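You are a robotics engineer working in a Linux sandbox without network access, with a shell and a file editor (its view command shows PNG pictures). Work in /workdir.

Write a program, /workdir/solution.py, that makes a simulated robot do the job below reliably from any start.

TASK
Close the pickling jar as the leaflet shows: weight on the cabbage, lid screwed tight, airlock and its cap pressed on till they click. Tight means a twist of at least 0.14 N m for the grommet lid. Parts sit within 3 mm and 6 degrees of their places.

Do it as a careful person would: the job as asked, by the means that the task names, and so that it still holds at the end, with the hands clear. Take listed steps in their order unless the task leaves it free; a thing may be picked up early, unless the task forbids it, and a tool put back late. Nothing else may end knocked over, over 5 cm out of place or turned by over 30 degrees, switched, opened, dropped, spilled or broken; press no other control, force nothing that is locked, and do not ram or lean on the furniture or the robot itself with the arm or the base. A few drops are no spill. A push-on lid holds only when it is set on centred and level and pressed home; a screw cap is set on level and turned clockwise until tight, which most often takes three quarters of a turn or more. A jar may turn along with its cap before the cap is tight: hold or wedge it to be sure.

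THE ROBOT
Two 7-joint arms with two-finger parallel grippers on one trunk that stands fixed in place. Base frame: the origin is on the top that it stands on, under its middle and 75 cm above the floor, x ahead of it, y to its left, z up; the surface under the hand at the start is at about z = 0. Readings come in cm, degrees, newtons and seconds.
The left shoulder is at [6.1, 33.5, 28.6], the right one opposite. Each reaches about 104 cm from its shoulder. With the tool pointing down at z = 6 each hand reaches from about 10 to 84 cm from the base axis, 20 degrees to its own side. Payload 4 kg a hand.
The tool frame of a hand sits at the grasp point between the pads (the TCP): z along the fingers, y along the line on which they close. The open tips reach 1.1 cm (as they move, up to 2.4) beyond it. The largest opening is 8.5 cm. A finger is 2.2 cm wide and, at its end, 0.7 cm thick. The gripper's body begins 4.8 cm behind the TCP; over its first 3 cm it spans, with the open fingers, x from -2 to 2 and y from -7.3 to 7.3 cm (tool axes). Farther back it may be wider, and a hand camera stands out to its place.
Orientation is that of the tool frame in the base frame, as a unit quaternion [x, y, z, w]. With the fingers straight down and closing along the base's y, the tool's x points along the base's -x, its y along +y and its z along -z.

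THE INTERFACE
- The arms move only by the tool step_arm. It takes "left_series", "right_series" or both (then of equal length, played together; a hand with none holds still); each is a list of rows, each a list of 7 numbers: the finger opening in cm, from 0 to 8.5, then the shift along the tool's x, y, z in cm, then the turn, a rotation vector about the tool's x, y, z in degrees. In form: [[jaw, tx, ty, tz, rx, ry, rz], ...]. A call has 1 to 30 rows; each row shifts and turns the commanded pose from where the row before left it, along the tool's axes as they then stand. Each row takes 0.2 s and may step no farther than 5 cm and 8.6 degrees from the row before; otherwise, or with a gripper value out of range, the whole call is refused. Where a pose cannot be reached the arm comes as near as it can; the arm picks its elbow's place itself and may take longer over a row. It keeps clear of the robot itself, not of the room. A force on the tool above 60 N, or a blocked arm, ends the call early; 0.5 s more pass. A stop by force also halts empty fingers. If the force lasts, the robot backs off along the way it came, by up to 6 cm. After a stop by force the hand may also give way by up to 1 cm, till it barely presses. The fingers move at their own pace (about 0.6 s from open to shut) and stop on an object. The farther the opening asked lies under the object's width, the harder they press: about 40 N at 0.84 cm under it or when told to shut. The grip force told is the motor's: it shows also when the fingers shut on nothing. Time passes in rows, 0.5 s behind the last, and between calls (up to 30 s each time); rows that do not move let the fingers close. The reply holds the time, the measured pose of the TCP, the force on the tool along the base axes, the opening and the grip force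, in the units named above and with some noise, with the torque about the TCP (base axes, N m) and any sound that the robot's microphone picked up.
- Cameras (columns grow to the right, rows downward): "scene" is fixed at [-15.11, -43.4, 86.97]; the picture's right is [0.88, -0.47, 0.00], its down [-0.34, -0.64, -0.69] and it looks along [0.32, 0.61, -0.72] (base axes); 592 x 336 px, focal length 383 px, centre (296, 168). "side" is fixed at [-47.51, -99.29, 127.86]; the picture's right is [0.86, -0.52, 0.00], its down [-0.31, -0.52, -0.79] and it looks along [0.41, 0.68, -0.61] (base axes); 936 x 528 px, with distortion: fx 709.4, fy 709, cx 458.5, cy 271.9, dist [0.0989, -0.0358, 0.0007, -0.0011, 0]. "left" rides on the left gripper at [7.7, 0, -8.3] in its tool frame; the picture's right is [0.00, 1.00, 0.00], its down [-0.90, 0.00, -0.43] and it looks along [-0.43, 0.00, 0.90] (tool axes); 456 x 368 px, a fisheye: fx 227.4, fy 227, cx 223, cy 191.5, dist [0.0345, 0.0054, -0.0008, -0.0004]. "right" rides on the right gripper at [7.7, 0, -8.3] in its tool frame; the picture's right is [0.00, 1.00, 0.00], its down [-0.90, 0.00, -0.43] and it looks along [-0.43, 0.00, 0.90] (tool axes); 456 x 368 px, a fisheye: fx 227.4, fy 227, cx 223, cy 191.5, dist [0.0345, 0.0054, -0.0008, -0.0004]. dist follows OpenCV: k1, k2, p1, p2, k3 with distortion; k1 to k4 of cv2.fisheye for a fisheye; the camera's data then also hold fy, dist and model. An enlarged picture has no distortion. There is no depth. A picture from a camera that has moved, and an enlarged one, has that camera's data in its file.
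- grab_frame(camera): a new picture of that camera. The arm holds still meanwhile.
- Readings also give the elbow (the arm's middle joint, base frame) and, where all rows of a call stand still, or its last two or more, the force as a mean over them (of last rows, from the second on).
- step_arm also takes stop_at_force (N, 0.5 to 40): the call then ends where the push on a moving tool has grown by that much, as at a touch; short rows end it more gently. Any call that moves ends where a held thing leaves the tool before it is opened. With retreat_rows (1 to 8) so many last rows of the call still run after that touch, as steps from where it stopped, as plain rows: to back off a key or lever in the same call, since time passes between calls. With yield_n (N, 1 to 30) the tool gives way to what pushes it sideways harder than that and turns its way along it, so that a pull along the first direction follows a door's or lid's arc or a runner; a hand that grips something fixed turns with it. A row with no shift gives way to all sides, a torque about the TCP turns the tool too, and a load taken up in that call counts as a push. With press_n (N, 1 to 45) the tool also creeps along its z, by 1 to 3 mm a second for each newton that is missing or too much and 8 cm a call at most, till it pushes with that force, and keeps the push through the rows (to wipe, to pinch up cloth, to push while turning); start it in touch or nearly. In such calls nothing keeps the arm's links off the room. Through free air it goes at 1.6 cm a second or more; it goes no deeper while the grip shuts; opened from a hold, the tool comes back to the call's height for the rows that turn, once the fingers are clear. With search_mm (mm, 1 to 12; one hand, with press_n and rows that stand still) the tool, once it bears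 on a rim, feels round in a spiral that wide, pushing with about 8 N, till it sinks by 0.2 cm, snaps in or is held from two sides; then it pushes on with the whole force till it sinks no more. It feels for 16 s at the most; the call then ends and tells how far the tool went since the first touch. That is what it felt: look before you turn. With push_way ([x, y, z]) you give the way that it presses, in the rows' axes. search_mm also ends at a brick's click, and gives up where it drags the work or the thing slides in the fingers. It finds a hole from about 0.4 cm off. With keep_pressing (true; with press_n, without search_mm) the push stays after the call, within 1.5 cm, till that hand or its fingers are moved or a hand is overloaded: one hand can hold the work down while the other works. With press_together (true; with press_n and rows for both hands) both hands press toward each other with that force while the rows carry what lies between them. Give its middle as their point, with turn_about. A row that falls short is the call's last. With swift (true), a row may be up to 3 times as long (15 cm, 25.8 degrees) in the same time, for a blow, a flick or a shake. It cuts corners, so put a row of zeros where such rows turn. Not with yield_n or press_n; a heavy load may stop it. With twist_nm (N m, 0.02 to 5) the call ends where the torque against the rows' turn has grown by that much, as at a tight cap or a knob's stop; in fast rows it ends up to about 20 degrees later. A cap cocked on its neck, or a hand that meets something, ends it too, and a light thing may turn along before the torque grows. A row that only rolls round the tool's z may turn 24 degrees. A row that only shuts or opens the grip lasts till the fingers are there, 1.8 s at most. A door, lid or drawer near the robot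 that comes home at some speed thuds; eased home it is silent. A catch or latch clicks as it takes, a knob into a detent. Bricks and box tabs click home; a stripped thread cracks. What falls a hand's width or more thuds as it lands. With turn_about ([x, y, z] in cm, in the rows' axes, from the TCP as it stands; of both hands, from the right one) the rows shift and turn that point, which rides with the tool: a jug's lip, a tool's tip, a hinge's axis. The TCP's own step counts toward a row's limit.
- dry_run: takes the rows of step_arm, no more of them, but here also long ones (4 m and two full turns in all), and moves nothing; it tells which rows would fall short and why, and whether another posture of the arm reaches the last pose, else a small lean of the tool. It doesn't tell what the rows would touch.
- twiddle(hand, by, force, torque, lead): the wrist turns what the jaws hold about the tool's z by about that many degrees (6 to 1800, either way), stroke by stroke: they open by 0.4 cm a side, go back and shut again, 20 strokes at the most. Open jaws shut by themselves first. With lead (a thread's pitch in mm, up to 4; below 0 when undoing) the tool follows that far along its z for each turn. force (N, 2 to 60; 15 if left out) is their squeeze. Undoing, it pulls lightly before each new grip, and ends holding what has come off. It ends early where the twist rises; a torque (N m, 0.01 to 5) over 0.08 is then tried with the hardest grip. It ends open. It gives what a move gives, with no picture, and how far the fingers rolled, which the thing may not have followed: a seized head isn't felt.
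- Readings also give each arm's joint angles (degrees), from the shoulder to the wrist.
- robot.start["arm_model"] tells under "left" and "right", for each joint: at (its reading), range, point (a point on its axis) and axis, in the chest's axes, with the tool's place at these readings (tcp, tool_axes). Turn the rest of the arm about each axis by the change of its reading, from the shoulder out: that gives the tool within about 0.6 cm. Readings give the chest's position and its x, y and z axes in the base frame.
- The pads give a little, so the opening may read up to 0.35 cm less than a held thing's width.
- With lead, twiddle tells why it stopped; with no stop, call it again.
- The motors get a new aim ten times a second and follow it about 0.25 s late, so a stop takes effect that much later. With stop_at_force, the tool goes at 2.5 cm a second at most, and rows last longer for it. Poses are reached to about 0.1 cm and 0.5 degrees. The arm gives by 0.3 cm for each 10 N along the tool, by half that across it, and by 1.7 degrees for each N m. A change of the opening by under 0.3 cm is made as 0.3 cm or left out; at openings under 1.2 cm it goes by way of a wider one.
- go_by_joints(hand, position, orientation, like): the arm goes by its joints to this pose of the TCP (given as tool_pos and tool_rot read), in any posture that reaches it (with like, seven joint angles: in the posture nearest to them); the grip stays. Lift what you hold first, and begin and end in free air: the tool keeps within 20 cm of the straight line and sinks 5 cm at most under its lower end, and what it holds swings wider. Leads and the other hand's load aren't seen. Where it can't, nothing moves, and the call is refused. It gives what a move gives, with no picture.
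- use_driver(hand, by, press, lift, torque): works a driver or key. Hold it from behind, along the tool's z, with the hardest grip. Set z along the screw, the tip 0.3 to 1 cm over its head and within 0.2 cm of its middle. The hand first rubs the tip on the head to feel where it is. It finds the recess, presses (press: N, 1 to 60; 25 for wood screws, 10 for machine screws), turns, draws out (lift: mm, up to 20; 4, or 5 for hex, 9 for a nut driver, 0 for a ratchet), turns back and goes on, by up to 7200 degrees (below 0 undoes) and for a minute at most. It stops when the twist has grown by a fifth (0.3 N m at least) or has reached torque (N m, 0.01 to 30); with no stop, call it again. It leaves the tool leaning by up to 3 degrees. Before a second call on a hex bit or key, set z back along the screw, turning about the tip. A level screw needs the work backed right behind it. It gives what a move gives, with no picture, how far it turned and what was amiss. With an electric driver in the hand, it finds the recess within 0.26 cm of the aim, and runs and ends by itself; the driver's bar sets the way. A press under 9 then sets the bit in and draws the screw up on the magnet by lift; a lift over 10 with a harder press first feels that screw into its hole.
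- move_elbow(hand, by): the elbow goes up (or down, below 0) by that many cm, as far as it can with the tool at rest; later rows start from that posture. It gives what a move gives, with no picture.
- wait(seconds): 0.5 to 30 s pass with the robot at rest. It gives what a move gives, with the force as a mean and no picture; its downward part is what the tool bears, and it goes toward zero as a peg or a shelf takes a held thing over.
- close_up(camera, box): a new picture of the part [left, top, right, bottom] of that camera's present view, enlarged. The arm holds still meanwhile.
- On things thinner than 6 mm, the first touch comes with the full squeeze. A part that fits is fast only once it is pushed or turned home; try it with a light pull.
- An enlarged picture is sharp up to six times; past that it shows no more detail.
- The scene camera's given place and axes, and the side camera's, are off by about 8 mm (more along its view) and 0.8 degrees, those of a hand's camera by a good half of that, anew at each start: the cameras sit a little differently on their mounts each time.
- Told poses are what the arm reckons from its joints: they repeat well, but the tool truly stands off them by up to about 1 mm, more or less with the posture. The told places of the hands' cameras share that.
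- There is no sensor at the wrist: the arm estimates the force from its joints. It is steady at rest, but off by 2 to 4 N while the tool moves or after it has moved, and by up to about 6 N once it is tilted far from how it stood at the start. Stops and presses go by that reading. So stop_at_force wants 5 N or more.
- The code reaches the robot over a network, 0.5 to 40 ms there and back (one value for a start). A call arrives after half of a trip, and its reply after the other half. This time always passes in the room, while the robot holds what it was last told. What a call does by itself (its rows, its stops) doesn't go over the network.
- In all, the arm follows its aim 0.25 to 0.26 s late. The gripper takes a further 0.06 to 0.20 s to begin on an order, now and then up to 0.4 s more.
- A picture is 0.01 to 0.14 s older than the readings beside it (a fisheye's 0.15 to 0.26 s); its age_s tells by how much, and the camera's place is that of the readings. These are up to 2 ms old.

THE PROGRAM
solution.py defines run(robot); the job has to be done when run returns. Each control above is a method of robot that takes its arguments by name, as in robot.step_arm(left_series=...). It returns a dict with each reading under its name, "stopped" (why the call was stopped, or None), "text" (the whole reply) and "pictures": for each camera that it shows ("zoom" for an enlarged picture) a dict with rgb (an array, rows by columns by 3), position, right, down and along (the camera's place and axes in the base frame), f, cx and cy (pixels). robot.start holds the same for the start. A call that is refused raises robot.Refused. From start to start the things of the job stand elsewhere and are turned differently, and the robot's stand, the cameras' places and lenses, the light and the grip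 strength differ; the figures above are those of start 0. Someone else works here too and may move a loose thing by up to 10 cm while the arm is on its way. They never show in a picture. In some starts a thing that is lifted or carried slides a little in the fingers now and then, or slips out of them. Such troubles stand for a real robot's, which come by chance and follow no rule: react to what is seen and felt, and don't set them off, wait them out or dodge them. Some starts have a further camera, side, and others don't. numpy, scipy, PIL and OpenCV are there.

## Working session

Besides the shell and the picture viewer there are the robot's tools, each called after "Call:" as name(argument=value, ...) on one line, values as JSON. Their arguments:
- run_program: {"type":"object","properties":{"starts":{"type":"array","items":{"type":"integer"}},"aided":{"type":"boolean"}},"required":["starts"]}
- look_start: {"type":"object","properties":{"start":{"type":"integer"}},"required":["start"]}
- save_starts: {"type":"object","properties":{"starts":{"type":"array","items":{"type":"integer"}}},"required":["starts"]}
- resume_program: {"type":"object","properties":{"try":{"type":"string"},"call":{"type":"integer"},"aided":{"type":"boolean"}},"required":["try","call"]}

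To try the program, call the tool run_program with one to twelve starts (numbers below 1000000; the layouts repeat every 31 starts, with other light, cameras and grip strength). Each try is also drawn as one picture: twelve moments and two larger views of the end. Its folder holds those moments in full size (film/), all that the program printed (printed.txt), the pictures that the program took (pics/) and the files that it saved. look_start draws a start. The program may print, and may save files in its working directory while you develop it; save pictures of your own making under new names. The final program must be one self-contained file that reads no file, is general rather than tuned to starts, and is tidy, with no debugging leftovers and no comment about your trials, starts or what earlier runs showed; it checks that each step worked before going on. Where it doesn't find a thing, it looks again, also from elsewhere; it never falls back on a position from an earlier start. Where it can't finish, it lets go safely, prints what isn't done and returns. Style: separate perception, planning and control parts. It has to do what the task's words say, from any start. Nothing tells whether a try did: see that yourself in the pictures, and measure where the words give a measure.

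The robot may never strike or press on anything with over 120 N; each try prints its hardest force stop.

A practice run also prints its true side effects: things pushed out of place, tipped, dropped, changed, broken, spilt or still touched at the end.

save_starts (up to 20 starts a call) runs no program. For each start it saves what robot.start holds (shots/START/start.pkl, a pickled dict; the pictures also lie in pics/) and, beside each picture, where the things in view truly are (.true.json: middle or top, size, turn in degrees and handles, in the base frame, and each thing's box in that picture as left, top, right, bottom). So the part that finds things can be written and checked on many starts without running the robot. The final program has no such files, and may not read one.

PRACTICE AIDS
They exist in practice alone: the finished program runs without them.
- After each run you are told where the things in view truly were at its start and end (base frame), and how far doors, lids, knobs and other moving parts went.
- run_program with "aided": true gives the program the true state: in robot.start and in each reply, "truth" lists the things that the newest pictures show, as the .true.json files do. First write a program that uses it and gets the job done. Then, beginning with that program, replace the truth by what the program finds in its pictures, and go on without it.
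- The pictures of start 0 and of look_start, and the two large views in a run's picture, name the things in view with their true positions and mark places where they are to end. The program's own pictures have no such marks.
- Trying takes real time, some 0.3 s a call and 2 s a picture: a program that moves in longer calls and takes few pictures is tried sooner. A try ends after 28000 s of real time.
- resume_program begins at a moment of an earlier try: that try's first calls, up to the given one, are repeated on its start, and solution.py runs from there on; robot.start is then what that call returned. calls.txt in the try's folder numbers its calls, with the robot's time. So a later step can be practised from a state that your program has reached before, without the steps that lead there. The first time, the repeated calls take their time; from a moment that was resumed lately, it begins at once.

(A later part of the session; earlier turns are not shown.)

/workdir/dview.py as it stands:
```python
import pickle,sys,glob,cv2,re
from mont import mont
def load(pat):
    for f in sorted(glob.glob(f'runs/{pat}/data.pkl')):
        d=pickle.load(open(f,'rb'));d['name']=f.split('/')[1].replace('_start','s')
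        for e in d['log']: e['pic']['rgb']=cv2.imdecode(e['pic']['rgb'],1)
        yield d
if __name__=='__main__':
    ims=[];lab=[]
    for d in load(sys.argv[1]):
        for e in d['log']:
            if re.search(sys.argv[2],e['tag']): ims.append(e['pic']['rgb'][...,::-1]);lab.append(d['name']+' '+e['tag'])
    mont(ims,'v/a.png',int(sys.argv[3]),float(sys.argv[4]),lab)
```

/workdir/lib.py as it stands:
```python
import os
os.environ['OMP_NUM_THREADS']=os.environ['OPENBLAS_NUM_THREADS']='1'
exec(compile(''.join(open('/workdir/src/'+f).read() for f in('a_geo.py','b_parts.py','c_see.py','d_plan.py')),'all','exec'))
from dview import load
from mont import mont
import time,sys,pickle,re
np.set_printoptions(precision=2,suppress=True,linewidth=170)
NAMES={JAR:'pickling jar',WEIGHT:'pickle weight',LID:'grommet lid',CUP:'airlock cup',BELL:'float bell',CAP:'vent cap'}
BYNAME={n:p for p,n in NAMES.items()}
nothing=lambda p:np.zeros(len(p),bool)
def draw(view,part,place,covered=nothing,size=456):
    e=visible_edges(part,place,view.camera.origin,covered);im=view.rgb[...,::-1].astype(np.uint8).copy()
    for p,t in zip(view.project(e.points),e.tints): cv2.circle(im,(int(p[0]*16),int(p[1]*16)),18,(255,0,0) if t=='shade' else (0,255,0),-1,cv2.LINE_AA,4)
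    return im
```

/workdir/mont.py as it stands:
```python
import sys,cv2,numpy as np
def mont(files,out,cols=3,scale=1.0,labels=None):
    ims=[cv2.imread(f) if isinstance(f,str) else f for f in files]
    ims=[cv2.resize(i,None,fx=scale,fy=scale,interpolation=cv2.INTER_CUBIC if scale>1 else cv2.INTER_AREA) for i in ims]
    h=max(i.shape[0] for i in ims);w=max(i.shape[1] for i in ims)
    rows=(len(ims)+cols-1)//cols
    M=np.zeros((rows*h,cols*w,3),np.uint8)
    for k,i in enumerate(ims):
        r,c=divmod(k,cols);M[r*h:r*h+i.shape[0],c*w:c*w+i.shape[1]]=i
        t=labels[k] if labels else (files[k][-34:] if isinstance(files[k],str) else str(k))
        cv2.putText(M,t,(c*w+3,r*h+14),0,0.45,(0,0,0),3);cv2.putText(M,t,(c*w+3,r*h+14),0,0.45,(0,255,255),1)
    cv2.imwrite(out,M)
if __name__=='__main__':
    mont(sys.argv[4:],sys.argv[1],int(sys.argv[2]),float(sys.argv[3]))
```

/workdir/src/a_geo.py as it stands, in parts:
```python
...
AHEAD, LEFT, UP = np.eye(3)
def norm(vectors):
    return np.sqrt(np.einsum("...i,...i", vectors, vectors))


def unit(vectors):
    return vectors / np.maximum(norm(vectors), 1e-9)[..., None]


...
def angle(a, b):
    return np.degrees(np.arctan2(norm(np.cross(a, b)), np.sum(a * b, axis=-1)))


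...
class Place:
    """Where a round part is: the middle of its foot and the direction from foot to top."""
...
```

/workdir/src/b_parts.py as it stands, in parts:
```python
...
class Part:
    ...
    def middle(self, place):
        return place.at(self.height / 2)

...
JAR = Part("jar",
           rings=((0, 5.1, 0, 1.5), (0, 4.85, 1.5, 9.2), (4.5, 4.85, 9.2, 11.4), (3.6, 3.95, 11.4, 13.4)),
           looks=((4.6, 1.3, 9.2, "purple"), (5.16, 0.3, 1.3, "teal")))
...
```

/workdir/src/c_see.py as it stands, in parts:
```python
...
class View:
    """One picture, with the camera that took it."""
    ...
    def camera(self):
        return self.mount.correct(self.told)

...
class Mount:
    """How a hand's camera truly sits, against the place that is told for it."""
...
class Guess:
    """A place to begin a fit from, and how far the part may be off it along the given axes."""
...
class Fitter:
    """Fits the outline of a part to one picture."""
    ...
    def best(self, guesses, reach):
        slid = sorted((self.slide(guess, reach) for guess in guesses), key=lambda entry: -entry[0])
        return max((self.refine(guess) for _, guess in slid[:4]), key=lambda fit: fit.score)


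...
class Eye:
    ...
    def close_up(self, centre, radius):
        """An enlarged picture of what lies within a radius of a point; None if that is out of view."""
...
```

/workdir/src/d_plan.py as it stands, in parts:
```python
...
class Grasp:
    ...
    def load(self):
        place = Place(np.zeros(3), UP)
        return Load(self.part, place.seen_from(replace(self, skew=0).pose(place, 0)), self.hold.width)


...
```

```bash
cd /workdir && cut -c1-210 runs/018_start0/log.txt | head -150
```

```text
   0.0    0 #0 STEP prepare
  12.3   15 #10    fit see jar q0.73 s0.56 [21.51  2.1   1.72] t0.1 err [-0.49  0.09  0.62] tilt 0.1/0
  12.3   16 #11    fit see jar q0.20 s0.14 [7.3  2.19 0.07] t0.0 err [-14.7    0.19  -1.03] tilt 0.0/0
  12.3   17 #12    fit see jar q0.22 s0.14 [32.82 50.74 -0.1 ] t0.0 err [10.82 48.74 -1.2 ] tilt 0.0/0
  12.3   18 #13    fit see jar q0.22 s0.13 [42.   51.37  0.18] t0.0 err [20.   49.37 -0.92] tilt 0.0/0
  12.3   18 #14    fit see jar q0.19 s0.11 [35.08 23.05  1.09] t0.0 err [13.08 21.05 -0.01] tilt 0.0/0
  12.3   19 #15    fit see lid q1.00 s0.84 [23.25 18.34  1.37] t0.1 err [-0.55  0.14  0.27] tilt 0.1/0
  12.3   20 #16    fit see weight q0.99 s0.83 [34.53 21.16  1.32] t0.1 err [-0.57  0.25  0.22] tilt 0.1/0
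  12.3   21 #17    fit see airlock cup q0.98 s0.89 [11.64 21.05  2.83] t89.9 err [-0.53  0.27  0.04] tilt 89.9/91
  12.3   23 #18    fit see float bell q1.00 s0.86 [12.24  4.97  1.25] t0.1 err [-0.46  0.17  0.15] tilt 0.1/0
  12.3   24 #19    fit see vent cap q1.00 s0.90 [ 21.86 -20.82   1.42] t0.0 err [-0.34  0.28  0.32] tilt 0.0/0
  20.4   30 #24    fit see lid q1.00 s0.89 [23.32 18.47  1.34] t0.2 err [-0.48  0.27  0.24] tilt 0.2/0
  38.5   46 #30    fit see lid q0.99 s0.85 [23.66 17.79  1.26] t0.3 err [-0.14 -0.42  0.16] tilt 0.3/0
  47.6   56 #36    fit see lid q1.00 s0.93 [24.29 18.04  1.34] t0.2 err [ 0.5  -0.16  0.24] tilt 0.2/0
  58.6   67 #42    fit see lid q1.00 s0.84 [23.96 18.62  1.45] t0.2 err [0.16 0.42 0.35] tilt 0.2/0
  69.6   78 #48    fit see lid q1.00 s0.85 [23.36 18.03  0.98] t0.2 err [-0.45 -0.18 -0.12] tilt 0.2/0
  69.6   78 #48   calib [-0.22  0.39  0.43  0.19 -0.    0.24] [0.02 0.05 0.02 0.01 0.02]
  76.1   87 #53    fit see jar q0.71 s0.44 [21.95  2.    1.15] t0.1 err [-0.05  0.01  0.05] tilt 0.1/0
  76.1   87 #54    fit see jar q0.21 s0.10 [1.97 0.63 0.  ] t0.1 err [-20.04  -1.38  -1.1 ] tilt 0.1/0
  76.1   88 #55    fit see jar q0.22 s0.13 [33.5  50.31 -0.01] t0.0 err [11.49 48.31 -1.11] tilt 0.0/0
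  76.1   89 #56    fit see jar q0.22 s0.13 [42.76 51.17  0.01] t0.0 err [20.75 49.18 -1.09] tilt 0.0/0
  76.1   90 #57    fit see jar q0.17 s0.11 [35.71 22.69  1.1 ] t0.0 err [13.72 20.69 -0.  ] tilt 0.0/0
  76.1   91 #58    fit see lid q1.00 s0.83 [23.74 18.26  1.12] t0.1 err [-0.06  0.06  0.02] tilt 0.1/0
  76.1   92 #59    fit see weight q1.00 s0.83 [35.03 20.98  1.1 ] t0.1 err [-0.07  0.08  0.  ] tilt 0.1/0
  76.1   93 #60    fit see airlock cup q0.38 s0.33 [41.73 -8.76  2.89] t90.5 err [ 29.13 -29.55   0.05] tilt 90.5/91
  76.1   95 #61    fit see airlock cup q0.37 s0.32 [42.08 -4.36  1.92] t92.1 err [ 29.54 -25.15  -1.04] tilt 92.1/91
  76.1   97 #62    fit see airlock cup q0.98 s0.91 [12.18 20.89  2.82] t89.8 err [-0.01  0.1   0.04] tilt 89.8/91
  76.1   98 #63    fit see float bell q1.00 s0.85 [12.69  4.86  1.1 ] t0.1 err [-0.01  0.07  0.  ] tilt 0.1/0
  76.1   99 #64    fit see vent cap q1.00 s0.89 [ 22.2  -20.97   1.11] t0.0 err [0.   0.13 0.01] tilt 0.0/0
  76.1   99 #64 STEP weight
  76.1  100 #64  pickups weight deliveries 1s [('right', 1.8, 5, 0, np.float64(2.5)), ('right', 1.8, 5, 0, np.float64(2.6)), ('right', 1.8, -5, 0, np.float64(2.8))]
  93.5  113 #70    fit see weight q1.00 s0.85 [35.14 20.95  1.05] t0.0 err [ 0.04  0.05 -0.05] tilt 0.0/0
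  97.6  117 #72     step 13 {'stop_at_force': 6.0} [35.1, 20.83, 5.41] F [-0.1, -0.5, 0.9] T -0.01 w 3.84 
  99.5  120 #73   grip right weight 1.79 [35.09 20.82  5.46]
 104.0  128 #77    fit held weight q0.98 s0.82 [34.94 20.73 33.46] t0.6 err [ 0.04  0.05 -0.14] tilt 0.6/1
 111.2  140 #82    fit see jar q0.90 s0.70 [22.11  1.94  1.21] t0.1 err [ 0.1  -0.06  0.11] tilt 0.1/0
 113.8  145 #85    fit held weight q0.98 s0.85 [22.03  1.96 15.97] t0.2 err [ 0.03  0.07 -0.13] tilt 0.2/1
 118.6  151 #87     step 16 {'stop_at_force': 6.0} [22.09, 1.75, 14.74] F [-0.2, 1.2, -0.3] T -0.03 w 1.79 
 118.6  151 #87   let go weight off -0.11
 121.7  154 #89 STEP set_lid
 121.7  155 #89  pickups lid deliveries 0s [('right', 4.5, 0, 0, np.float64(0.4)), ('right', 4.5, 0, 0, np.float64(0.4)), ('right', 4.5, 0, 0, np.float64(0.7))]
 128.9  161 #95    fit see lid q1.00 s0.91 [23.8  18.27  1.09] t0.0 err [-0.    0.07 -0.01] tilt 0.0/0
 132.8  165 #97     step 12 {'stop_at_force': 6.0} [23.74, 18.24, 5.3] F [-0.1, 0.1, 1.1] T -0.08 w 6.49 
 134.1  167 #98   grip right lid 4.53 [23.75 18.27  5.35]
 138.4  174 #102    fit held lid q1.00 s0.84 [23.73 18.2  33.42] t0.5 err [ 0.02  0.   -0.08] tilt 0.5/1
 144.4  184 #107    fit see jar q0.86 s0.72 [22.14  2.02  1.18] t0.0 err [0.13 0.02 0.08] tilt 0.0/0
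 146.9  188 #110    fit held lid q1.00 s0.84 [22.13  2.1  16.  ] t0.1 err [-0.06  0.   -0.1 ] tilt 0.1/0
 150.4  194 #112     step 13 {'stop_at_force': 6.0} [22.08, 2.0, 18.19] F [-0.8, 0.8, 1.2] T -0.03 w 4.49 ["stopped in row 10 (right hand): the force on the tool changed by as much as was asked; the commanded p
 151.6  197 #113     step 5 {'stop_at_force': 6.0} [22.08, 2.0, 18.19] F [-0.9, 1.0, 1.2] T -0.02 w 4.49 ["stopped in row 3 (right hand): the force on the tool changed by as much as was asked; the commanded pos
 152.8  199 #114     step 5 {'stop_at_force': 6.0} [22.09, 2.01, 18.18] F [-1.2, 0.9, 0.5] T -0.17 w 4.49 ["stopped in row 3 (right hand): the force on the tool changed by as much as was asked; the commanded po
 154.0  202 #115     step 5 {'stop_at_force': 6.0} [22.09, 2.01, 18.18] F [-1.5, 1.0, 0.9] T -0.21 w 4.49 ["stopped in row 3 (right hand): the force on the tool changed by as much as was asked; the commanded po
 154.0  202 #115   let go lid off 0.44
 156.9  205 #117 STEP tighten_lid
 156.9  205 #117  strokes 0s [('right', 0, 150, np.float64(0.0)), ('right', 0, 150, np.float64(0.0)), ('right', 0, 150, np.float64(0.3))]
 165.9  213 #123    fit see lid q0.99 s0.87 [22.08  2.07 13.85] t0.1 err [-0.02  0.06 -0.05] tilt 0.1/0
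 168.9  216 #126     step 3 {'stop_at_force': 6.0} [22.09, 2.07, 17.95] F [0.0, 0.2, 0.3] T -0.05 w 6.49 
 170.3  218 #127   grip right lid 4.6 [22.11  2.02 17.96]
 171.8  222 #128     step 5 {'press_n': 20} [22.11, 2.03, 17.95] F [-1.5, -5.6, 19.8] T -0.03 w 4.6 
 178.2  238 #129     step 29 {'press_n': 20, 'twist_nm': 0.45} [22.13, 2.06, 17.78] F [-2.4, -5.3, 18.9] T -0.03 w 4.6 
 181.1  243 #130     step 12 {'press_n': 3} [22.13, 2.06, 17.78] F [-0.3, -0.5, 3.4] T -0.04 w 4.6 
 182.4  245 #131   stroke twist 0.07 lid z 13.58
 189.1  250 #134     step 2 {'stop_at_force': 6.0} [22.07, 2.09, 17.81] F [0.8, 1.7, 0.2] T -0.07 w 6.55 
 190.4  252 #135   grip right lid 4.6 [22.06  2.07 17.81]
 192.0  255 #136     step 5 {'press_n': 20} [22.06, 2.08, 17.8] F [-1.3, -3.9, 20.1] T -0.11 w 4.6 
 198.3  270 #137     step 29 {'press_n': 20, 'twist_nm': 0.45} [22.16, 2.12, 17.59] F [-0.1, -5.5, 19.5] T -0.08 w 4.6 
 201.2  276 #138     step 12 {'press_n': 3} [22.15, 2.12, 17.59] F [2.3, -1.5, 4.4] T -0.11 w 4.6 
 203.0  278 #139   stroke twist 0.03 lid z 13.39
 209.8  284 #142     step 3 {'stop_at_force': 6.0} [22.12, 2.07, 17.53] F [-0.3, 0.3, 0.4] T -0.1 w 6.55 
 211.2  286 #143   grip right lid 4.55 [22.12  2.09 17.54]
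 212.7  290 #144     step 5 {'press_n': 20} [22.12, 2.1, 17.53] F [-1.9, -4.3, 20.2] T -0.08 w 4.53 
 219.1  307 #145     step 29 {'press_n': 20, 'twist_nm': 0.45} [22.12, 2.08, 17.22] F [-2.3, -4.6, 18.5] T -0.08 w 4.49 
 222.0  315 #146     step 12 {'press_n': 3} [22.12, 2.08, 17.23] F [-0.3, 0.0, 1.5] T -0.09 w 4.49 
 223.1  316 #147   stroke twist 0.12 lid z 13.03
 230.0  322 #150     step 3 {'stop_at_force': 6.0} [22.15, 2.1, 17.21] F [-0.2, -0.2, 1.0] T -0.11 w 6.49 
 231.1  324 #151   grip right lid 4.53 [22.15  2.11 17.22]
 232.6  327 #152     step 5 {'press_n': 20} [22.15, 2.12, 17.21] F [-2.0, -4.7, 18.8] T -0.09 w 4.53 
 238.5  343 #153     step 29 {'press_n': 20, 'twist_nm': 0.45} [22.08, 2.11, 17.12] F [-0.6, -0.5, 2.5] T -0.15 w 4.49 ['stopped in row 23 (right hand): the torque grew by the amount asked; the commanded pose i
 239.8  346 #154     step 4 {'press_n': 20} [22.1, 2.27, 17.11] F [-3.1, -2.9, 19.5] T 0.65 w 4.53 
 242.8  352 #155     step 12 {'press_n': 3} [22.18, 2.27, 17.1] F [-1.5, 1.5, 3.0] T 0.08 w 4.53 
 244.1  353 #156   stroke twist 0.76 lid z 12.90
 245.7  355 #157 STEP airlock cup
 245.7  356 #157  pickups airlock cup deliveries 1s [('right', 3.5, -90, 0, np.float64(4.9)), ('right', 3.5, -78, 0, np.float64(5.2)), ('right', 3.5, -78, 0, np.float64(5.5))]
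 253.2  363 #163    fit see airlock cup q0.99 s0.93 [12.23 20.9   2.85] t90.5 err [0.02 0.12 0.01] tilt 90.5/91
 257.5  366 #165     step 12 {'stop_at_force': 6.0} [12.69, 15.35, 4.07] F [0.2, -0.5, 1.1] T -0.09 w 5.52 
 259.3  369 #166   grip right airlock cup 3.36 [12.69 15.35  4.07]
 264.6  376 #170    fit held airlock cup q1.00 s0.86 [12.17 20.79 35.36] t91.5 err [-0.    0.01 -0.05] tilt 91.5/90
 264.6  376 #170   viewpoint lid 0.0s None
 270.8  386 #175    fit see lid q0.99 s0.63 [22.19  2.31 13.06] t0.2 err [-0.    0.   -0.24] tilt 0.2/0
 282.4  405 #181    fit held airlock cup q0.60 s0.49 [22.37  1.84 20.23] t11.7 err [ 0.73 -1.14  1.64] tilt 11.7/1
 289.0  416 #183     step 24 {'stop_at_force': 6.0} [22.87, 1.17, 19.89] F [1.7, -1.5, -2.5] T 0.24 w 3.36 ["stopped in row 24 (right hand): the force on the tool changed by as much as was asked; the commanded 
 290.2  418 #184     step 4 {'stop_at_force': 6.0} [22.86, 1.17, 19.89] F [2.0, -1.6, -2.1] T 0.31 w 3.36 ["stopped in row 4 (right hand): the force on the tool changed by as much as was asked; the commanded po
 291.4  420 #185     step 4 {'stop_at_force': 6.0} [22.88, 1.18, 19.89] F [1.0, -1.7, -2.2] T 0.25 w 3.36 ["stopped in row 3 (right hand): the force on the tool changed by as much as was asked; the commanded po
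 292.6  423 #186     step 4 {'stop_at_force': 6.0} [22.88, 1.16, 19.89] F [1.5, -1.5, -2.0] T 0.21 w 3.36 ["stopped in row 3 (right hand): the force on the tool changed by as much as was asked; the commanded po
 294.8  427 #187     step 8 {'press_n': 15} [22.81, 1.17, 19.72] F [3.5, -2.5, 14.2] T 0.23 w 3.36 ['heard: snap']
 294.8  427 #187   let go airlock cup off -0.13
 297.7  433 #188     step 12 {'press_n': 3} [22.8, 1.19, 19.72] F [2.0, -1.2, 2.1] T 0.15 w 3.36 
 301.2  437 #190 STEP float bell
 301.2  439 #190  pickups float bell deliveries 2s [('right', 0.8, 15, 0, np.float64(1.8)), ('right', 0.8, 15, 0, np.float64(2.1)), ('right', 0.8, 15, 0, np.float64(2.3))]
 313.9  450 #196    fit see float bell q1.00 s0.79 [12.73  4.87  1.09] t0.1 err [ 0.04  0.07 -0.01] tilt 0.1/0
 318.4  454 #198     step 13 {'stop_at_force': 6.0} [12.3, 4.75, 7.31] F [0.7, 0.5, 1.3] T -0.15 w 2.23 
 319.7  456 #199   grip right float bell 0.81 [12.3   4.76  7.41]
 324.3  463 #203    fit held float bell q1.00 s0.84 [12.59  4.82 33.5 ] t0.3 err [ 0.    0.03 -0.1 ] tilt 0.3/0
 338.8  482 #208    fit see lid q1.00 s0.63 [22.22  2.35 13.04] t0.4 err [ 0.03  0.05 -0.26] tilt 0.4/0
 341.6  487 #211    fit held float bell q1.00 s0.86 [22.36  2.39 24.49] t1.5 err [-0.    0.07 -0.11] tilt 1.5/1
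 345.8  491 #213     step 14 {'stop_at_force': 6.0} [22.72, 2.39, 26.03] F [1.3, 0.2, -0.2] T -0.03 w 0.76 
 345.8  491 #213   let go float bell off 1.45
 348.3  494 #215 STEP vent cap
 348.3  495 #215  pickups vent cap deliveries 1s [('right', 4.3, -15, 0, np.float64(2.0)), ('right', 4.3, -15, 0, np.float64(2.0)), ('right', 4.3, -15, 0, np.float64(2.1))]
 361.5  507 #221    fit see vent cap q1.00 s0.94 [ 22.2  -21.04   1.04] t0.0 err [-0.    0.06 -0.06] tilt 0.0/0
 365.7  511 #223     step 12 {'stop_at_force': 6.0} [22.53, -20.97, 3.92] F [-0.2, 0.6, 1.6] T -0.08 w 6.28 
 367.1  513 #224   grip right vent cap 4.28 [ 22.53 -20.97   3.94]
 371.4  521 #228    fit held vent cap q1.00 s0.90 [ 22.24 -20.97  33.46] t0.7 err [-0.05  0.04 -0.14] tilt 0.7/0
 379.2  536 #233    fit see lid q1.00 s0.61 [22.16  2.38 13.04] t0.3 err [-0.03  0.08 -0.26] tilt 0.3/0
 381.2  540 #236    fit held vent cap q1.00 s0.85 [22.17  2.4  24.72] t0.4 err [-0.03  0.01 -0.08] tilt 0.4/1
 385.2  548 #238     step 18 {'stop_at_force': 6.0} [22.46, 2.12, 25.28] F [0.9, 0.3, 1.2] T 0.1 w 4.28 ["stopped in row 13 (right hand): the force on the tool changed by as much as was asked; the commanded pos
 386.5  551 #239     step 10 {'stop_at_force': 6.0} [22.47, 2.13, 25.28] F [0.8, 0.3, 1.1] T 0.11 w 4.28 ["stopped in row 4 (right hand): the force on the tool changed by as much as was asked; the commanded pos
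 387.9  554 #240     step 10 {'stop_at_force': 6.0} [22.49, 2.13, 25.28] F [0.8, -0.3, 0.5] T -0.08 w 4.28 ["stopped in row 4 (right hand): the force on the tool changed by as much as was asked; the commanded p
 389.2  556 #241     step 10 {'stop_at_force': 6.0} [22.49, 2.13, 25.28] F [0.7, 0.1, 0.4] T 0.05 w 4.28 ["stopped in row 4 (right hand): the force on the tool changed by as much as was asked; the commanded pos
 406.3  596 #242     step 3 {'press_n': 10, 'search_mm': 3} [22.41, 2.33, 25.29] F [1.2, -5.3, 9.2] T -0.09 w 4.28 ['the right tool went since the first touch: [-0.08, 0.2, 0.03]']
 406.3  596 #242 TROUBLE the vent cap did not click
 409.3  603 #243     step 12 {'press_n': 3} [22.4, 2.3, 25.3] F [1.3, -3.6, 2.2] T -0.2 w 4.28 
 414.1  613 #249    fit see lid q1.00 s0.61 [22.18  2.42 13.04] t0.3 err [-0.01  0.11 -0.26] tilt 0.3/0
 416.0  617 #252    fit held vent cap q0.95 s0.77 [22.22  2.44 24.75] t0.3 err [ 0.02  0.05 -0.05] tilt 0.3/0
 419.8  623 #254     step 18 {'stop_at_force': 6.0} [22.51, 2.17, 25.26] F [0.8, 0.6, 2.6] T -0.06 w 4.28 ["stopped in row 12 (right hand): the force on the tool changed by as much as was asked; the commanded p
 421.2  626 #255     step 10 {'stop_at_force': 6.0} [22.53, 2.18, 25.26] F [0.4, -0.1, 2.2] T -0.06 w 4.28 ["stopped in row 4 (right hand): the force on the tool changed by as much as was asked; the commanded p
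 422.7  629 #256     step 10 {'stop_at_force': 6.0} [22.52, 2.18, 25.26] F [0.2, -0.4, 2.0] T -0.22 w 4.28 ["stopped in row 4 (right hand): the force on the tool changed by as much as was asked; the commanded p
 424.1  632 #257     step 10 {'stop_at_force': 6.0} [22.51, 2.17, 25.26] F [0.9, -0.3, 1.6] T -0.09 w 4.28 ["stopped in row 5 (right hand): the force on the tool changed by as much as was asked; the commanded p
 441.3  673 #258     step 3 {'press_n': 10, 'search_mm': 3} [22.37, 2.39, 25.29] F [2.4, -4.4, 9.8] T -0.03 w 4.28 ['the right tool went since the first touch: [-0.12, 0.21, 0.03]']
 441.3  673 #258 TROUBLE the vent cap did not click
 444.2  680 #259     step 12 {'press_n': 3} [22.38, 2.38, 25.3] F [2.0, -2.2, 3.1] T -0.07 w 4.28 
 449.2  691 #265    fit see lid q0.98 s0.66 [22.23  2.46 13.08] t0.1 err [ 0.03  0.06 -0.22] tilt 0.1/0
 451.3  695 #268    fit held vent cap q0.98 s0.75 [22.22  2.46 24.8 ] t1.0 err [ 0.01 -0.03 -0.  ] tilt 1.0/0
 455.2  702 #270     step 18 {'stop_at_force': 6.0} [22.55, 2.19, 25.28] F [0.5, 0.5, 1.4] T -0.04 w 4.28 ["stopped in row 12 (right hand): the force on the tool changed by as much as was asked; the commanded p
 456.5  705 #271     step 10 {'stop_at_force': 6.0} [22.54, 2.2, 25.28] F [0.5, -0.1, 1.1] T -0.04 w 4.28 ["stopped in row 4 (right hand): the force on the tool changed by as much as was asked; the commanded po
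 457.8  708 #272     step 10 {'stop_at_force': 6.0} [22.55, 2.2, 25.28] F [0.4, 0.2, 0.7] T 0.02 w 4.28 ["stopped in row 4 (right hand): the force on the tool changed by as much as was asked; the commanded pose
 459.1  711 #273     step 10 {'stop_at_force': 6.0} [22.55, 2.2, 25.28] F [0.8, 0.8, 0.7] T -0.01 w 4.28 ["stopped in row 4 (right hand): the force on the tool changed by as much as was asked; the commanded pos
 476.2  757 #274     step 3 {'press_n': 10, 'search_mm': 3} [22.68, 2.26, 25.24] F [-5.0, -2.2, 9.7] T -0.08 w 4.28 ['the right tool went since the first touch: [0.14, 0.06, 0.0]']
 476.2  757 #274 TROUBLE the vent cap did not click
 479.2  763 #275     step 12 {'press_n': 3} [22.69, 2.27, 25.25] F [-3.3, -2.1, 3.8] T -0.07 w 4.28 
 484.1  773 #281    fit see lid q0.99 s0.67 [22.24  2.52 13.06] t0.2 err [ 0.05  0.11 -0.24] tilt 0.2/0
 486.2  778 #284    fit held vent cap q0.96 s0.79 [22.29  2.48 24.77] t1.0 err [ 0.07 -0.01 -0.03] tilt 1.0/0
 490.1  785 #286     step 18 {'stop_at_force': 6.0} [22.55, 2.21, 25.27] F [-0.3, 0.0, 1.5] T -0.02 w 4.28 ["stopped in row 12 (right hand): the force on the tool changed by as much as was asked; the commanded 
 491.3  789 #287     step 10 {'stop_at_force': 6.0} [22.55, 2.21, 25.26] F [-0.1, 0.0, 1.9] T -0.01 w 4.28 ["stopped in row 4 (right hand): the force on the tool changed by as much as was asked; the commanded p
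 492.6  792 #288     step 10 {'stop_at_force': 6.0} [22.54, 2.21, 25.26] F [0.0, -0.2, 1.3] T -0.14 w 4.28 ["stopped in row 4 (right hand): the force on the tool changed by as much as was asked; the commanded p
 493.9  795 #289     step 10 {'stop_at_force': 6.0} [22.55, 2.21, 25.26] F [0.1, 0.3, 1.6] T -0.13 w 4.28 ["stopped in row 4 (right hand): the force on the tool changed by as much as was asked; the commanded po
 510.9  850 #290     step 3 {'press_n': 10, 'search_mm': 3} [22.41, 2.43, 25.26] F [3.2, -5.1, 7.6] T -0.21 w 4.28 ['the right tool went since the first touch: [-0.14, 0.2, 0.03]']
 510.9  850 #290 TROUBLE the vent cap did not click
 513.8  857 #291     step 12 {'press_n': 3} [22.34, 2.42, 25.3] F [3.0, -3.0, 2.6] T -0.2 w 4.28 
 518.7  866 #297    fit see lid q1.00 s0.72 [22.23  2.54 13.05] t0.2 err [ 0.03  0.04 -0.25] tilt 0.2/0
 520.8  870 #300    fit held vent cap q1.00 s0.80 [22.26  2.58 24.57] t0.6 err [ 0.05 -0.01 -0.03] tilt 0.6/0
```

View /workdir/runs/018_start0/film.png

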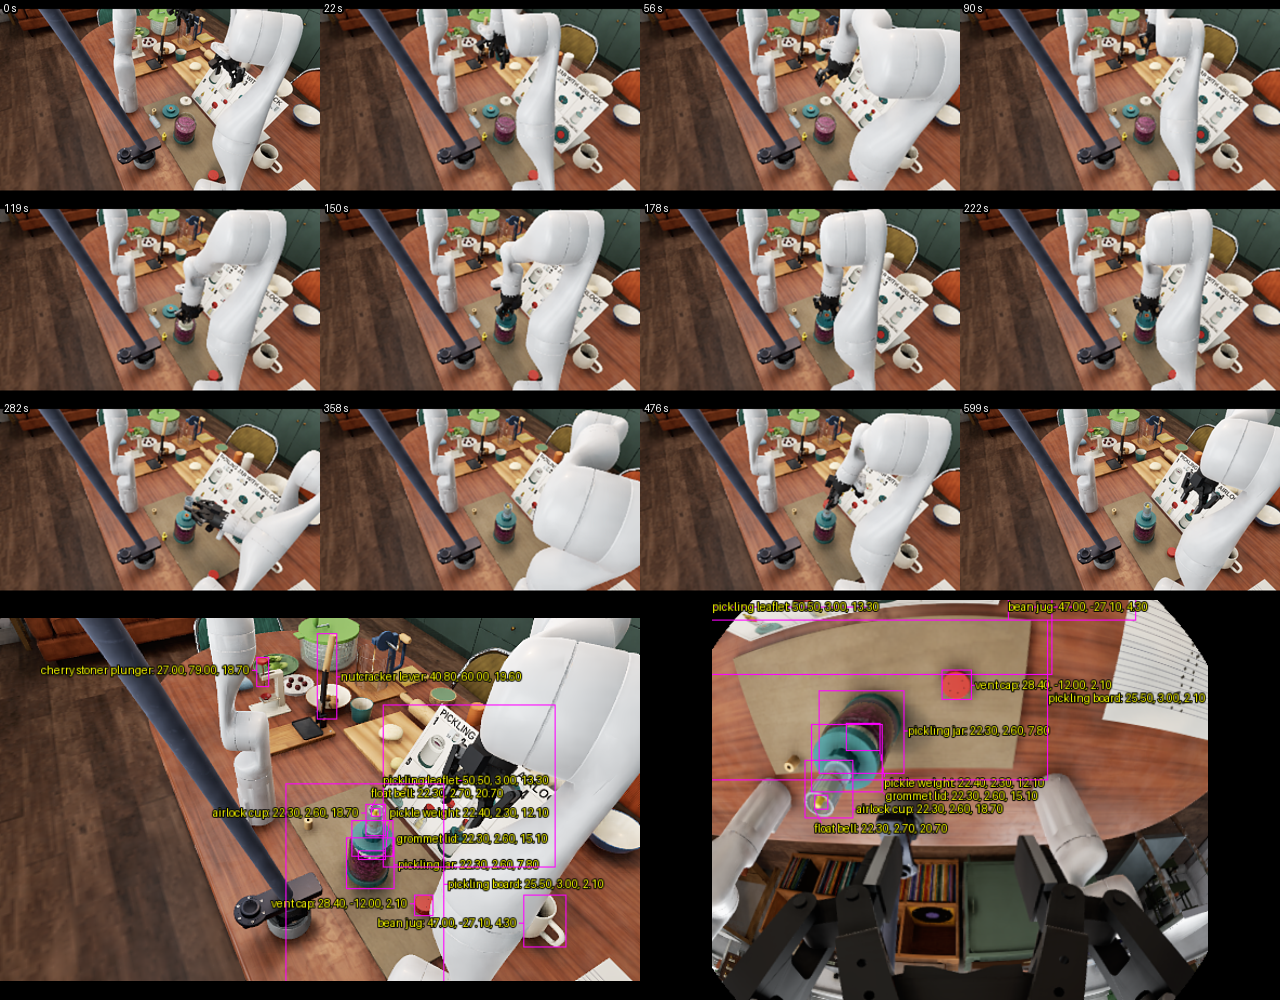

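```bash
cd /workdir/runs/018_start0 && python3 ../../mont.py ../../v/a.png 5 0.7 $(ls fit*.jpg | awk '{n=substr($0,4,3)+0; if(n>=70 && n<=236) print}')
```

```text
(no output)
```

View /workdir/v/a.png

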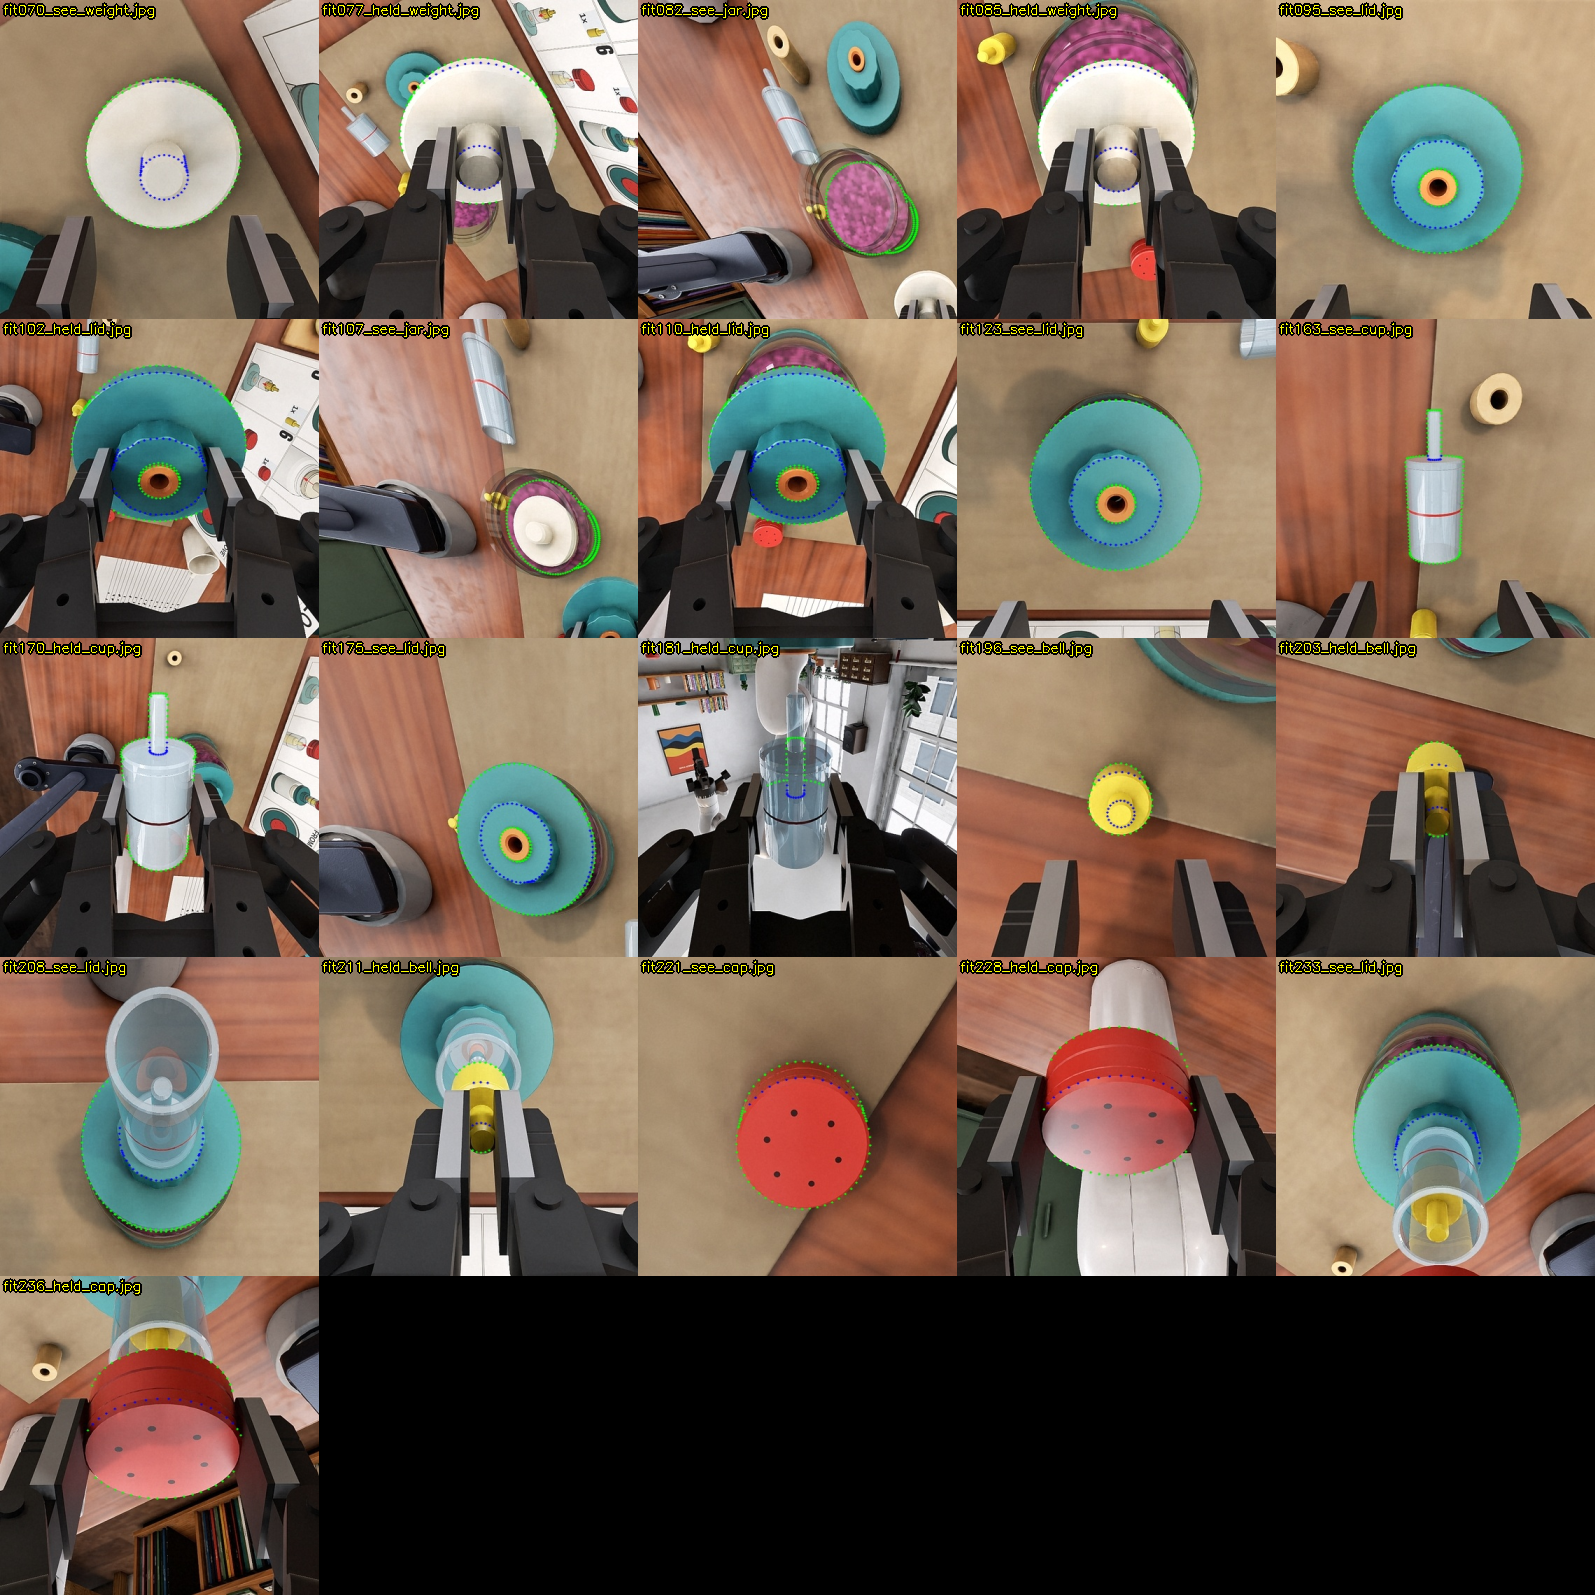

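```bash
cd /workdir && sed -n 236,243p runs/018_start0/calls.txt; cat > solution.py <<'E'
import numpy as np
from scipy.spatial.transform import Rotation
def run(robot):
    r=robot.start
    R=Rotation.from_quat(r['right_tool_rot']).as_matrix();way=(np.array([0,0,-1.])@R).tolist()
    def show(tag,r):
        T={t['name']:t for t in robot.grab_frame(camera='right')['truth']}
        print(tag,r['right_tool_pos'],r['right_wrist_force'],r['right_gripper_width'],[l for l in r['text'].splitlines() if l.startswith('heard')],T['vent cap']['centre'],T['vent cap'].get('tilt'))
    show('start',r)
    for f in(8,15,25,35,3):
        r=robot.step_arm(right_series=[[3.3,0,0,0,0,0,0]]*(12 if f==3 else 8),press_n=f,push_way=way);show(f,r)
    r=robot.step_arm(right_series=[[5.3,0,0,0,0,0,0]]*2);show('open',r)
    r=robot.step_arm(right_series=[[5.3,*(-2*np.array(way)),0,0,0]]*4);show('up',r)
    robot.close_up(camera='right',box=[150,110,300,260])
E
```

```text
236 381.2 s close_up
237 382.1 s step_arm
238 385.2 s step_arm
239 386.5 s step_arm
240 387.9 s step_arm
241 389.2 s step_arm
242 406.3 s step_arm
243 409.3 s step_arm
```

Call:
resume_program(try="018_start0", call=239, aided=true)

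```text
start 0: the program ran to its end; ended at 401 s after 16 calls; force stops 0; side effects: none; picture: runs/019_start0/film.png
truly, at the start (base frame, cm): pickling jar middle [22.0, 2.0, 7.8], turned -90.0 degrees; pickle weight middle [35.1, 20.9, 2.9], turned 92.0 degrees; float bell middle [12.7, 4.8, 3.7], turned -115.0 degrees; grommet lid middle [23.8, 18.2, 2.9], turned -10.0 degrees; airlock cup middle [12.6, 16.4, 2.8], turned -85.0 degrees; vent cap middle [22.2, -21.1, 2.1], turned 43.0 degrees; nutcracker lever middle [40.8, 60.0, 19.6], turned to -95.0 degrees (shut -95.0, open 0.0); pickling leaflet middle [50.5, 3.0, 13.3], turned -90.0 degrees; pickling board middle [25.5, 3.0, 2.1], turned -90.0 degrees; masa ball middle [50.1, 29.9, 3.3]; pastry dough middle [57.1, 44.0, 3.3]; pastry board middle [57.0, 40.0, 0.8], turned 180.0 degrees; masa ball middle [59.1, 28.9, 3.3]; butter churn crank middle [72.0, 63.1, 23.7], turned to -0.0 degrees (shut 0.0, open 360.0); scrap cup middle [55.0, 59.5, 3.0], turned 180.0 degrees; bean jug middle [47.0, -27.1, 4.3], turned -90.0 degrees
truly, at the end (base frame, cm): pickling jar middle [22.2, 2.3, 7.8], turned -96.0 degrees; pickle weight middle [22.3, 2.1, 12.1], turned 106.0 degrees; float bell middle [22.2, 2.4, 20.7], turned 46.0 degrees; grommet lid middle [22.2, 2.3, 15.1], turned 157.0 degrees; airlock cup middle [22.2, 2.3, 18.7], turned -60.0 degrees; vent cap middle [22.2, 2.3, 23.3], turned -30.0 degrees; pickling board middle [25.5, 3.0, 2.1], turned -90.0 degrees; cherry stoner plunger middle [27.0, 79.0, 18.7], slid to -0.0 (shut 0.0, open 3.4); pickling leaflet middle [50.5, 3.0, 13.3], turned -90.0 degrees; nutcracker lever middle [40.8, 60.0, 19.6], turned to -95.0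 degrees (shut -95.0, open 0.0)
truly, parts that move: nutcracker lever turns from -95 (shut) to 0 (open) degrees: -95 at the start, -95 to -95 on the way, -95 at the end; butter churn crank turns from 0 (shut) to 360 (open) degrees: -0 at the start, -0 to -0 on the way, -0 at the end; cherry stoner plunger slides from 0 (shut) to 34 (open) mm: -0 at the start, -0 to -0 on the way, -0 at the end
start [22.49, 2.13, 25.26] [0.8, 0.3, 1.1] 4.28 [] [22.2, 2.3, 23.4] 0
8 [22.52, 2.14, 25.24] [0.1, -0.4, 7.4] 4.28 [] [22.2, 2.4, 23.4] 0
15 [22.53, 2.13, 25.22] [-0.2, -0.4, 14.9] 4.28 [] [22.2, 2.4, 23.4] 0
25 [22.49, 2.12, 25.13] [-2.9, -5.0, 26.6] 4.28 ['heard: snap'] [22.2, 2.3, 23.3] 0
35 [22.44, 2.17, 23.36] [-1.6, -3.3, 21.9] 4.23 [] [22.2, 2.3, 23.3] 0
3 [22.43, 2.16, 23.38] [0.4, 0.3, 3.4] 4.23 [] [22.2, 2.3, 23.3] 0
open [22.45, 2.14, 23.27] [1.1, 1.0, 0.6] 5.36 [] [22.2, 2.3, 23.3] 0
up [22.45, 2.03, 31.4] [1.0, 1.0, -0.5] 5.36 [] [22.2, 2.3, 23.3] 0
```

```bash
cd /workdir
cat > t6.py <<'E'
from lib import *
CAL=pickle.load(open('cal.pkl','rb'));ims=[];lab=[];E=[]
for d in load('01[67]*'):
    T=d['truth'];m=Mount();m.error=CAL[d['name']];c=np.array(T['pickling jar']['centre'])
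    for e in d['log']:
        if not e['tag'].endswith('jar'): continue
        v=View(e['pic'],m);f=Fitter(v,JAR,nothing).best([Guess(Place(np.array([c[0]+.3,c[1]-.2,1.1]),UP),np.eye(3),(3,3,.03),(.3,.3,1))],1.5)
        ray=c-v.camera.origin;h=unit(ray*[1,1,0]);err=JAR.middle(f.place)-c
        E.append([angle(ray,-UP),norm(ray),err@h,err@np.cross(UP,h),err[2],f.quality]);ims.append(draw(v,JAR,f.place));lab.append('%s %.0f %.2f %.2f'%(d['name'],E[-1][0],*E[-1][2:4]))
E=np.array(E);o=np.argsort(E[:,0]);print(E[o]);print(E[:,2:].mean(0),E[:,2:].std(0))
o=[i for i in o if E[i,1]<35][::2][:15];mont([ims[i] for i in o],'v/a.png',5,.7,[lab[i] for i in o])
E
python3 t6.py
```

```text
[[ 8.17 42.76 -0.03  0.07  0.01  0.92]
 [ 8.29 24.03 -0.1   0.01  0.01  0.84]
 [ 8.37 23.19 -0.04  0.06  0.    0.72]
 [ 8.67 42.3  -0.03  0.03  0.01  0.96]
 [ 9.02 42.52 -0.47 -0.04  0.01  0.81]
 [ 9.13 43.39 -0.09  0.01  0.    0.77]
 [ 9.16 23.14 -0.11  0.    0.02  0.9 ]
 [ 9.97 42.15 -0.07 -0.12  0.    0.7 ]
 [10.11 44.19 -0.11 -0.06  0.01  0.86]
 [10.2  43.19 -0.09 -0.04  0.01  0.87]
 [10.87 43.12 -0.    0.05  0.01  0.87]
 [13.18 24.01 -0.01 -0.04  0.    0.96]
 [17.16 43.71 -0.03 -0.04  0.01  0.93]
 [17.35 44.15  0.02 -0.2   0.01  0.89]
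 [17.49 44.15  0.04 -0.05  0.01  0.87]
 [17.52 43.88 -0.09  0.04  0.    0.65]
 [18.05 44.29 -0.19 -0.01  0.    0.68]
 [18.13 44.35 -0.07 -0.03  0.    0.8 ]
 [18.16 44.84 -0.   -0.22  0.    0.75]
 [18.26 44.76 -0.15  0.03  0.    0.71]
 [18.7  44.02 -0.06  0.03  0.    0.72]
 [20.17 45.41 -0.04  0.05  0.    0.96]
 [20.29 23.09  0.01 -0.02  0.01  0.94]
 [20.37 23.03 -0.06 -0.04  0.01  0.83]
 [20.45 45.39  0.1  -0.14  0.    0.96]
 [21.39 24.48 -0.15  0.    0.01  0.96]
 [21.81 23.45 -0.12 -0.13  0.01  0.89]
 [22.41 45.29 -0.14 -0.08  0.    0.91]
 [24.2  22.89 -0.05  0.34  0.    0.94]
 [25.56 24.41  0.03  0.09  0.01  0.8 ]
 [25.73 22.55  0.02  0.    0.01  0.76]
 [25.99 22.58  0.02 -0.01  0.    0.92]
 [26.14 23.41 -0.01  0.11 -0.    0.95]
 [27.53 22.55 -0.05 -0.01  0.01  0.79]
 [28.81 22.8  -0.04 -0.04  0.01  0.82]
 [29.66 23.32  0.12 -0.05 -0.    0.91]
 [30.15 23.19  0.03  0.02  0.01  0.81]
 [30.25 22.52 -0.02 -0.   -0.    0.86]
 [30.42 22.45  0.02 -0.    0.01  0.79]
 [32.66 22.44 -0.01 -0.01 -0.    0.84]
 [34.81 22.71  0.   -0.04  0.    0.93]
 [35.75 23.23  0.08 -0.04 -0.    0.88]
 [36.97 23.26  0.03  0.01  0.    0.82]
 [37.23 23.13 -0.02  0.02 -0.    0.86]
 [37.83 22.93  0.03  0.02  0.01  0.83]
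 [39.74 22.99 -0.    0.03  0.01  0.88]
 [41.93 22.38 -0.27  0.26 -0.01  0.9 ]
 [43.23 22.86  0.01  0.02  0.01  0.84]]
[-0.04 -0.    0.    0.85] [0.1  0.09 0.   0.08]
```

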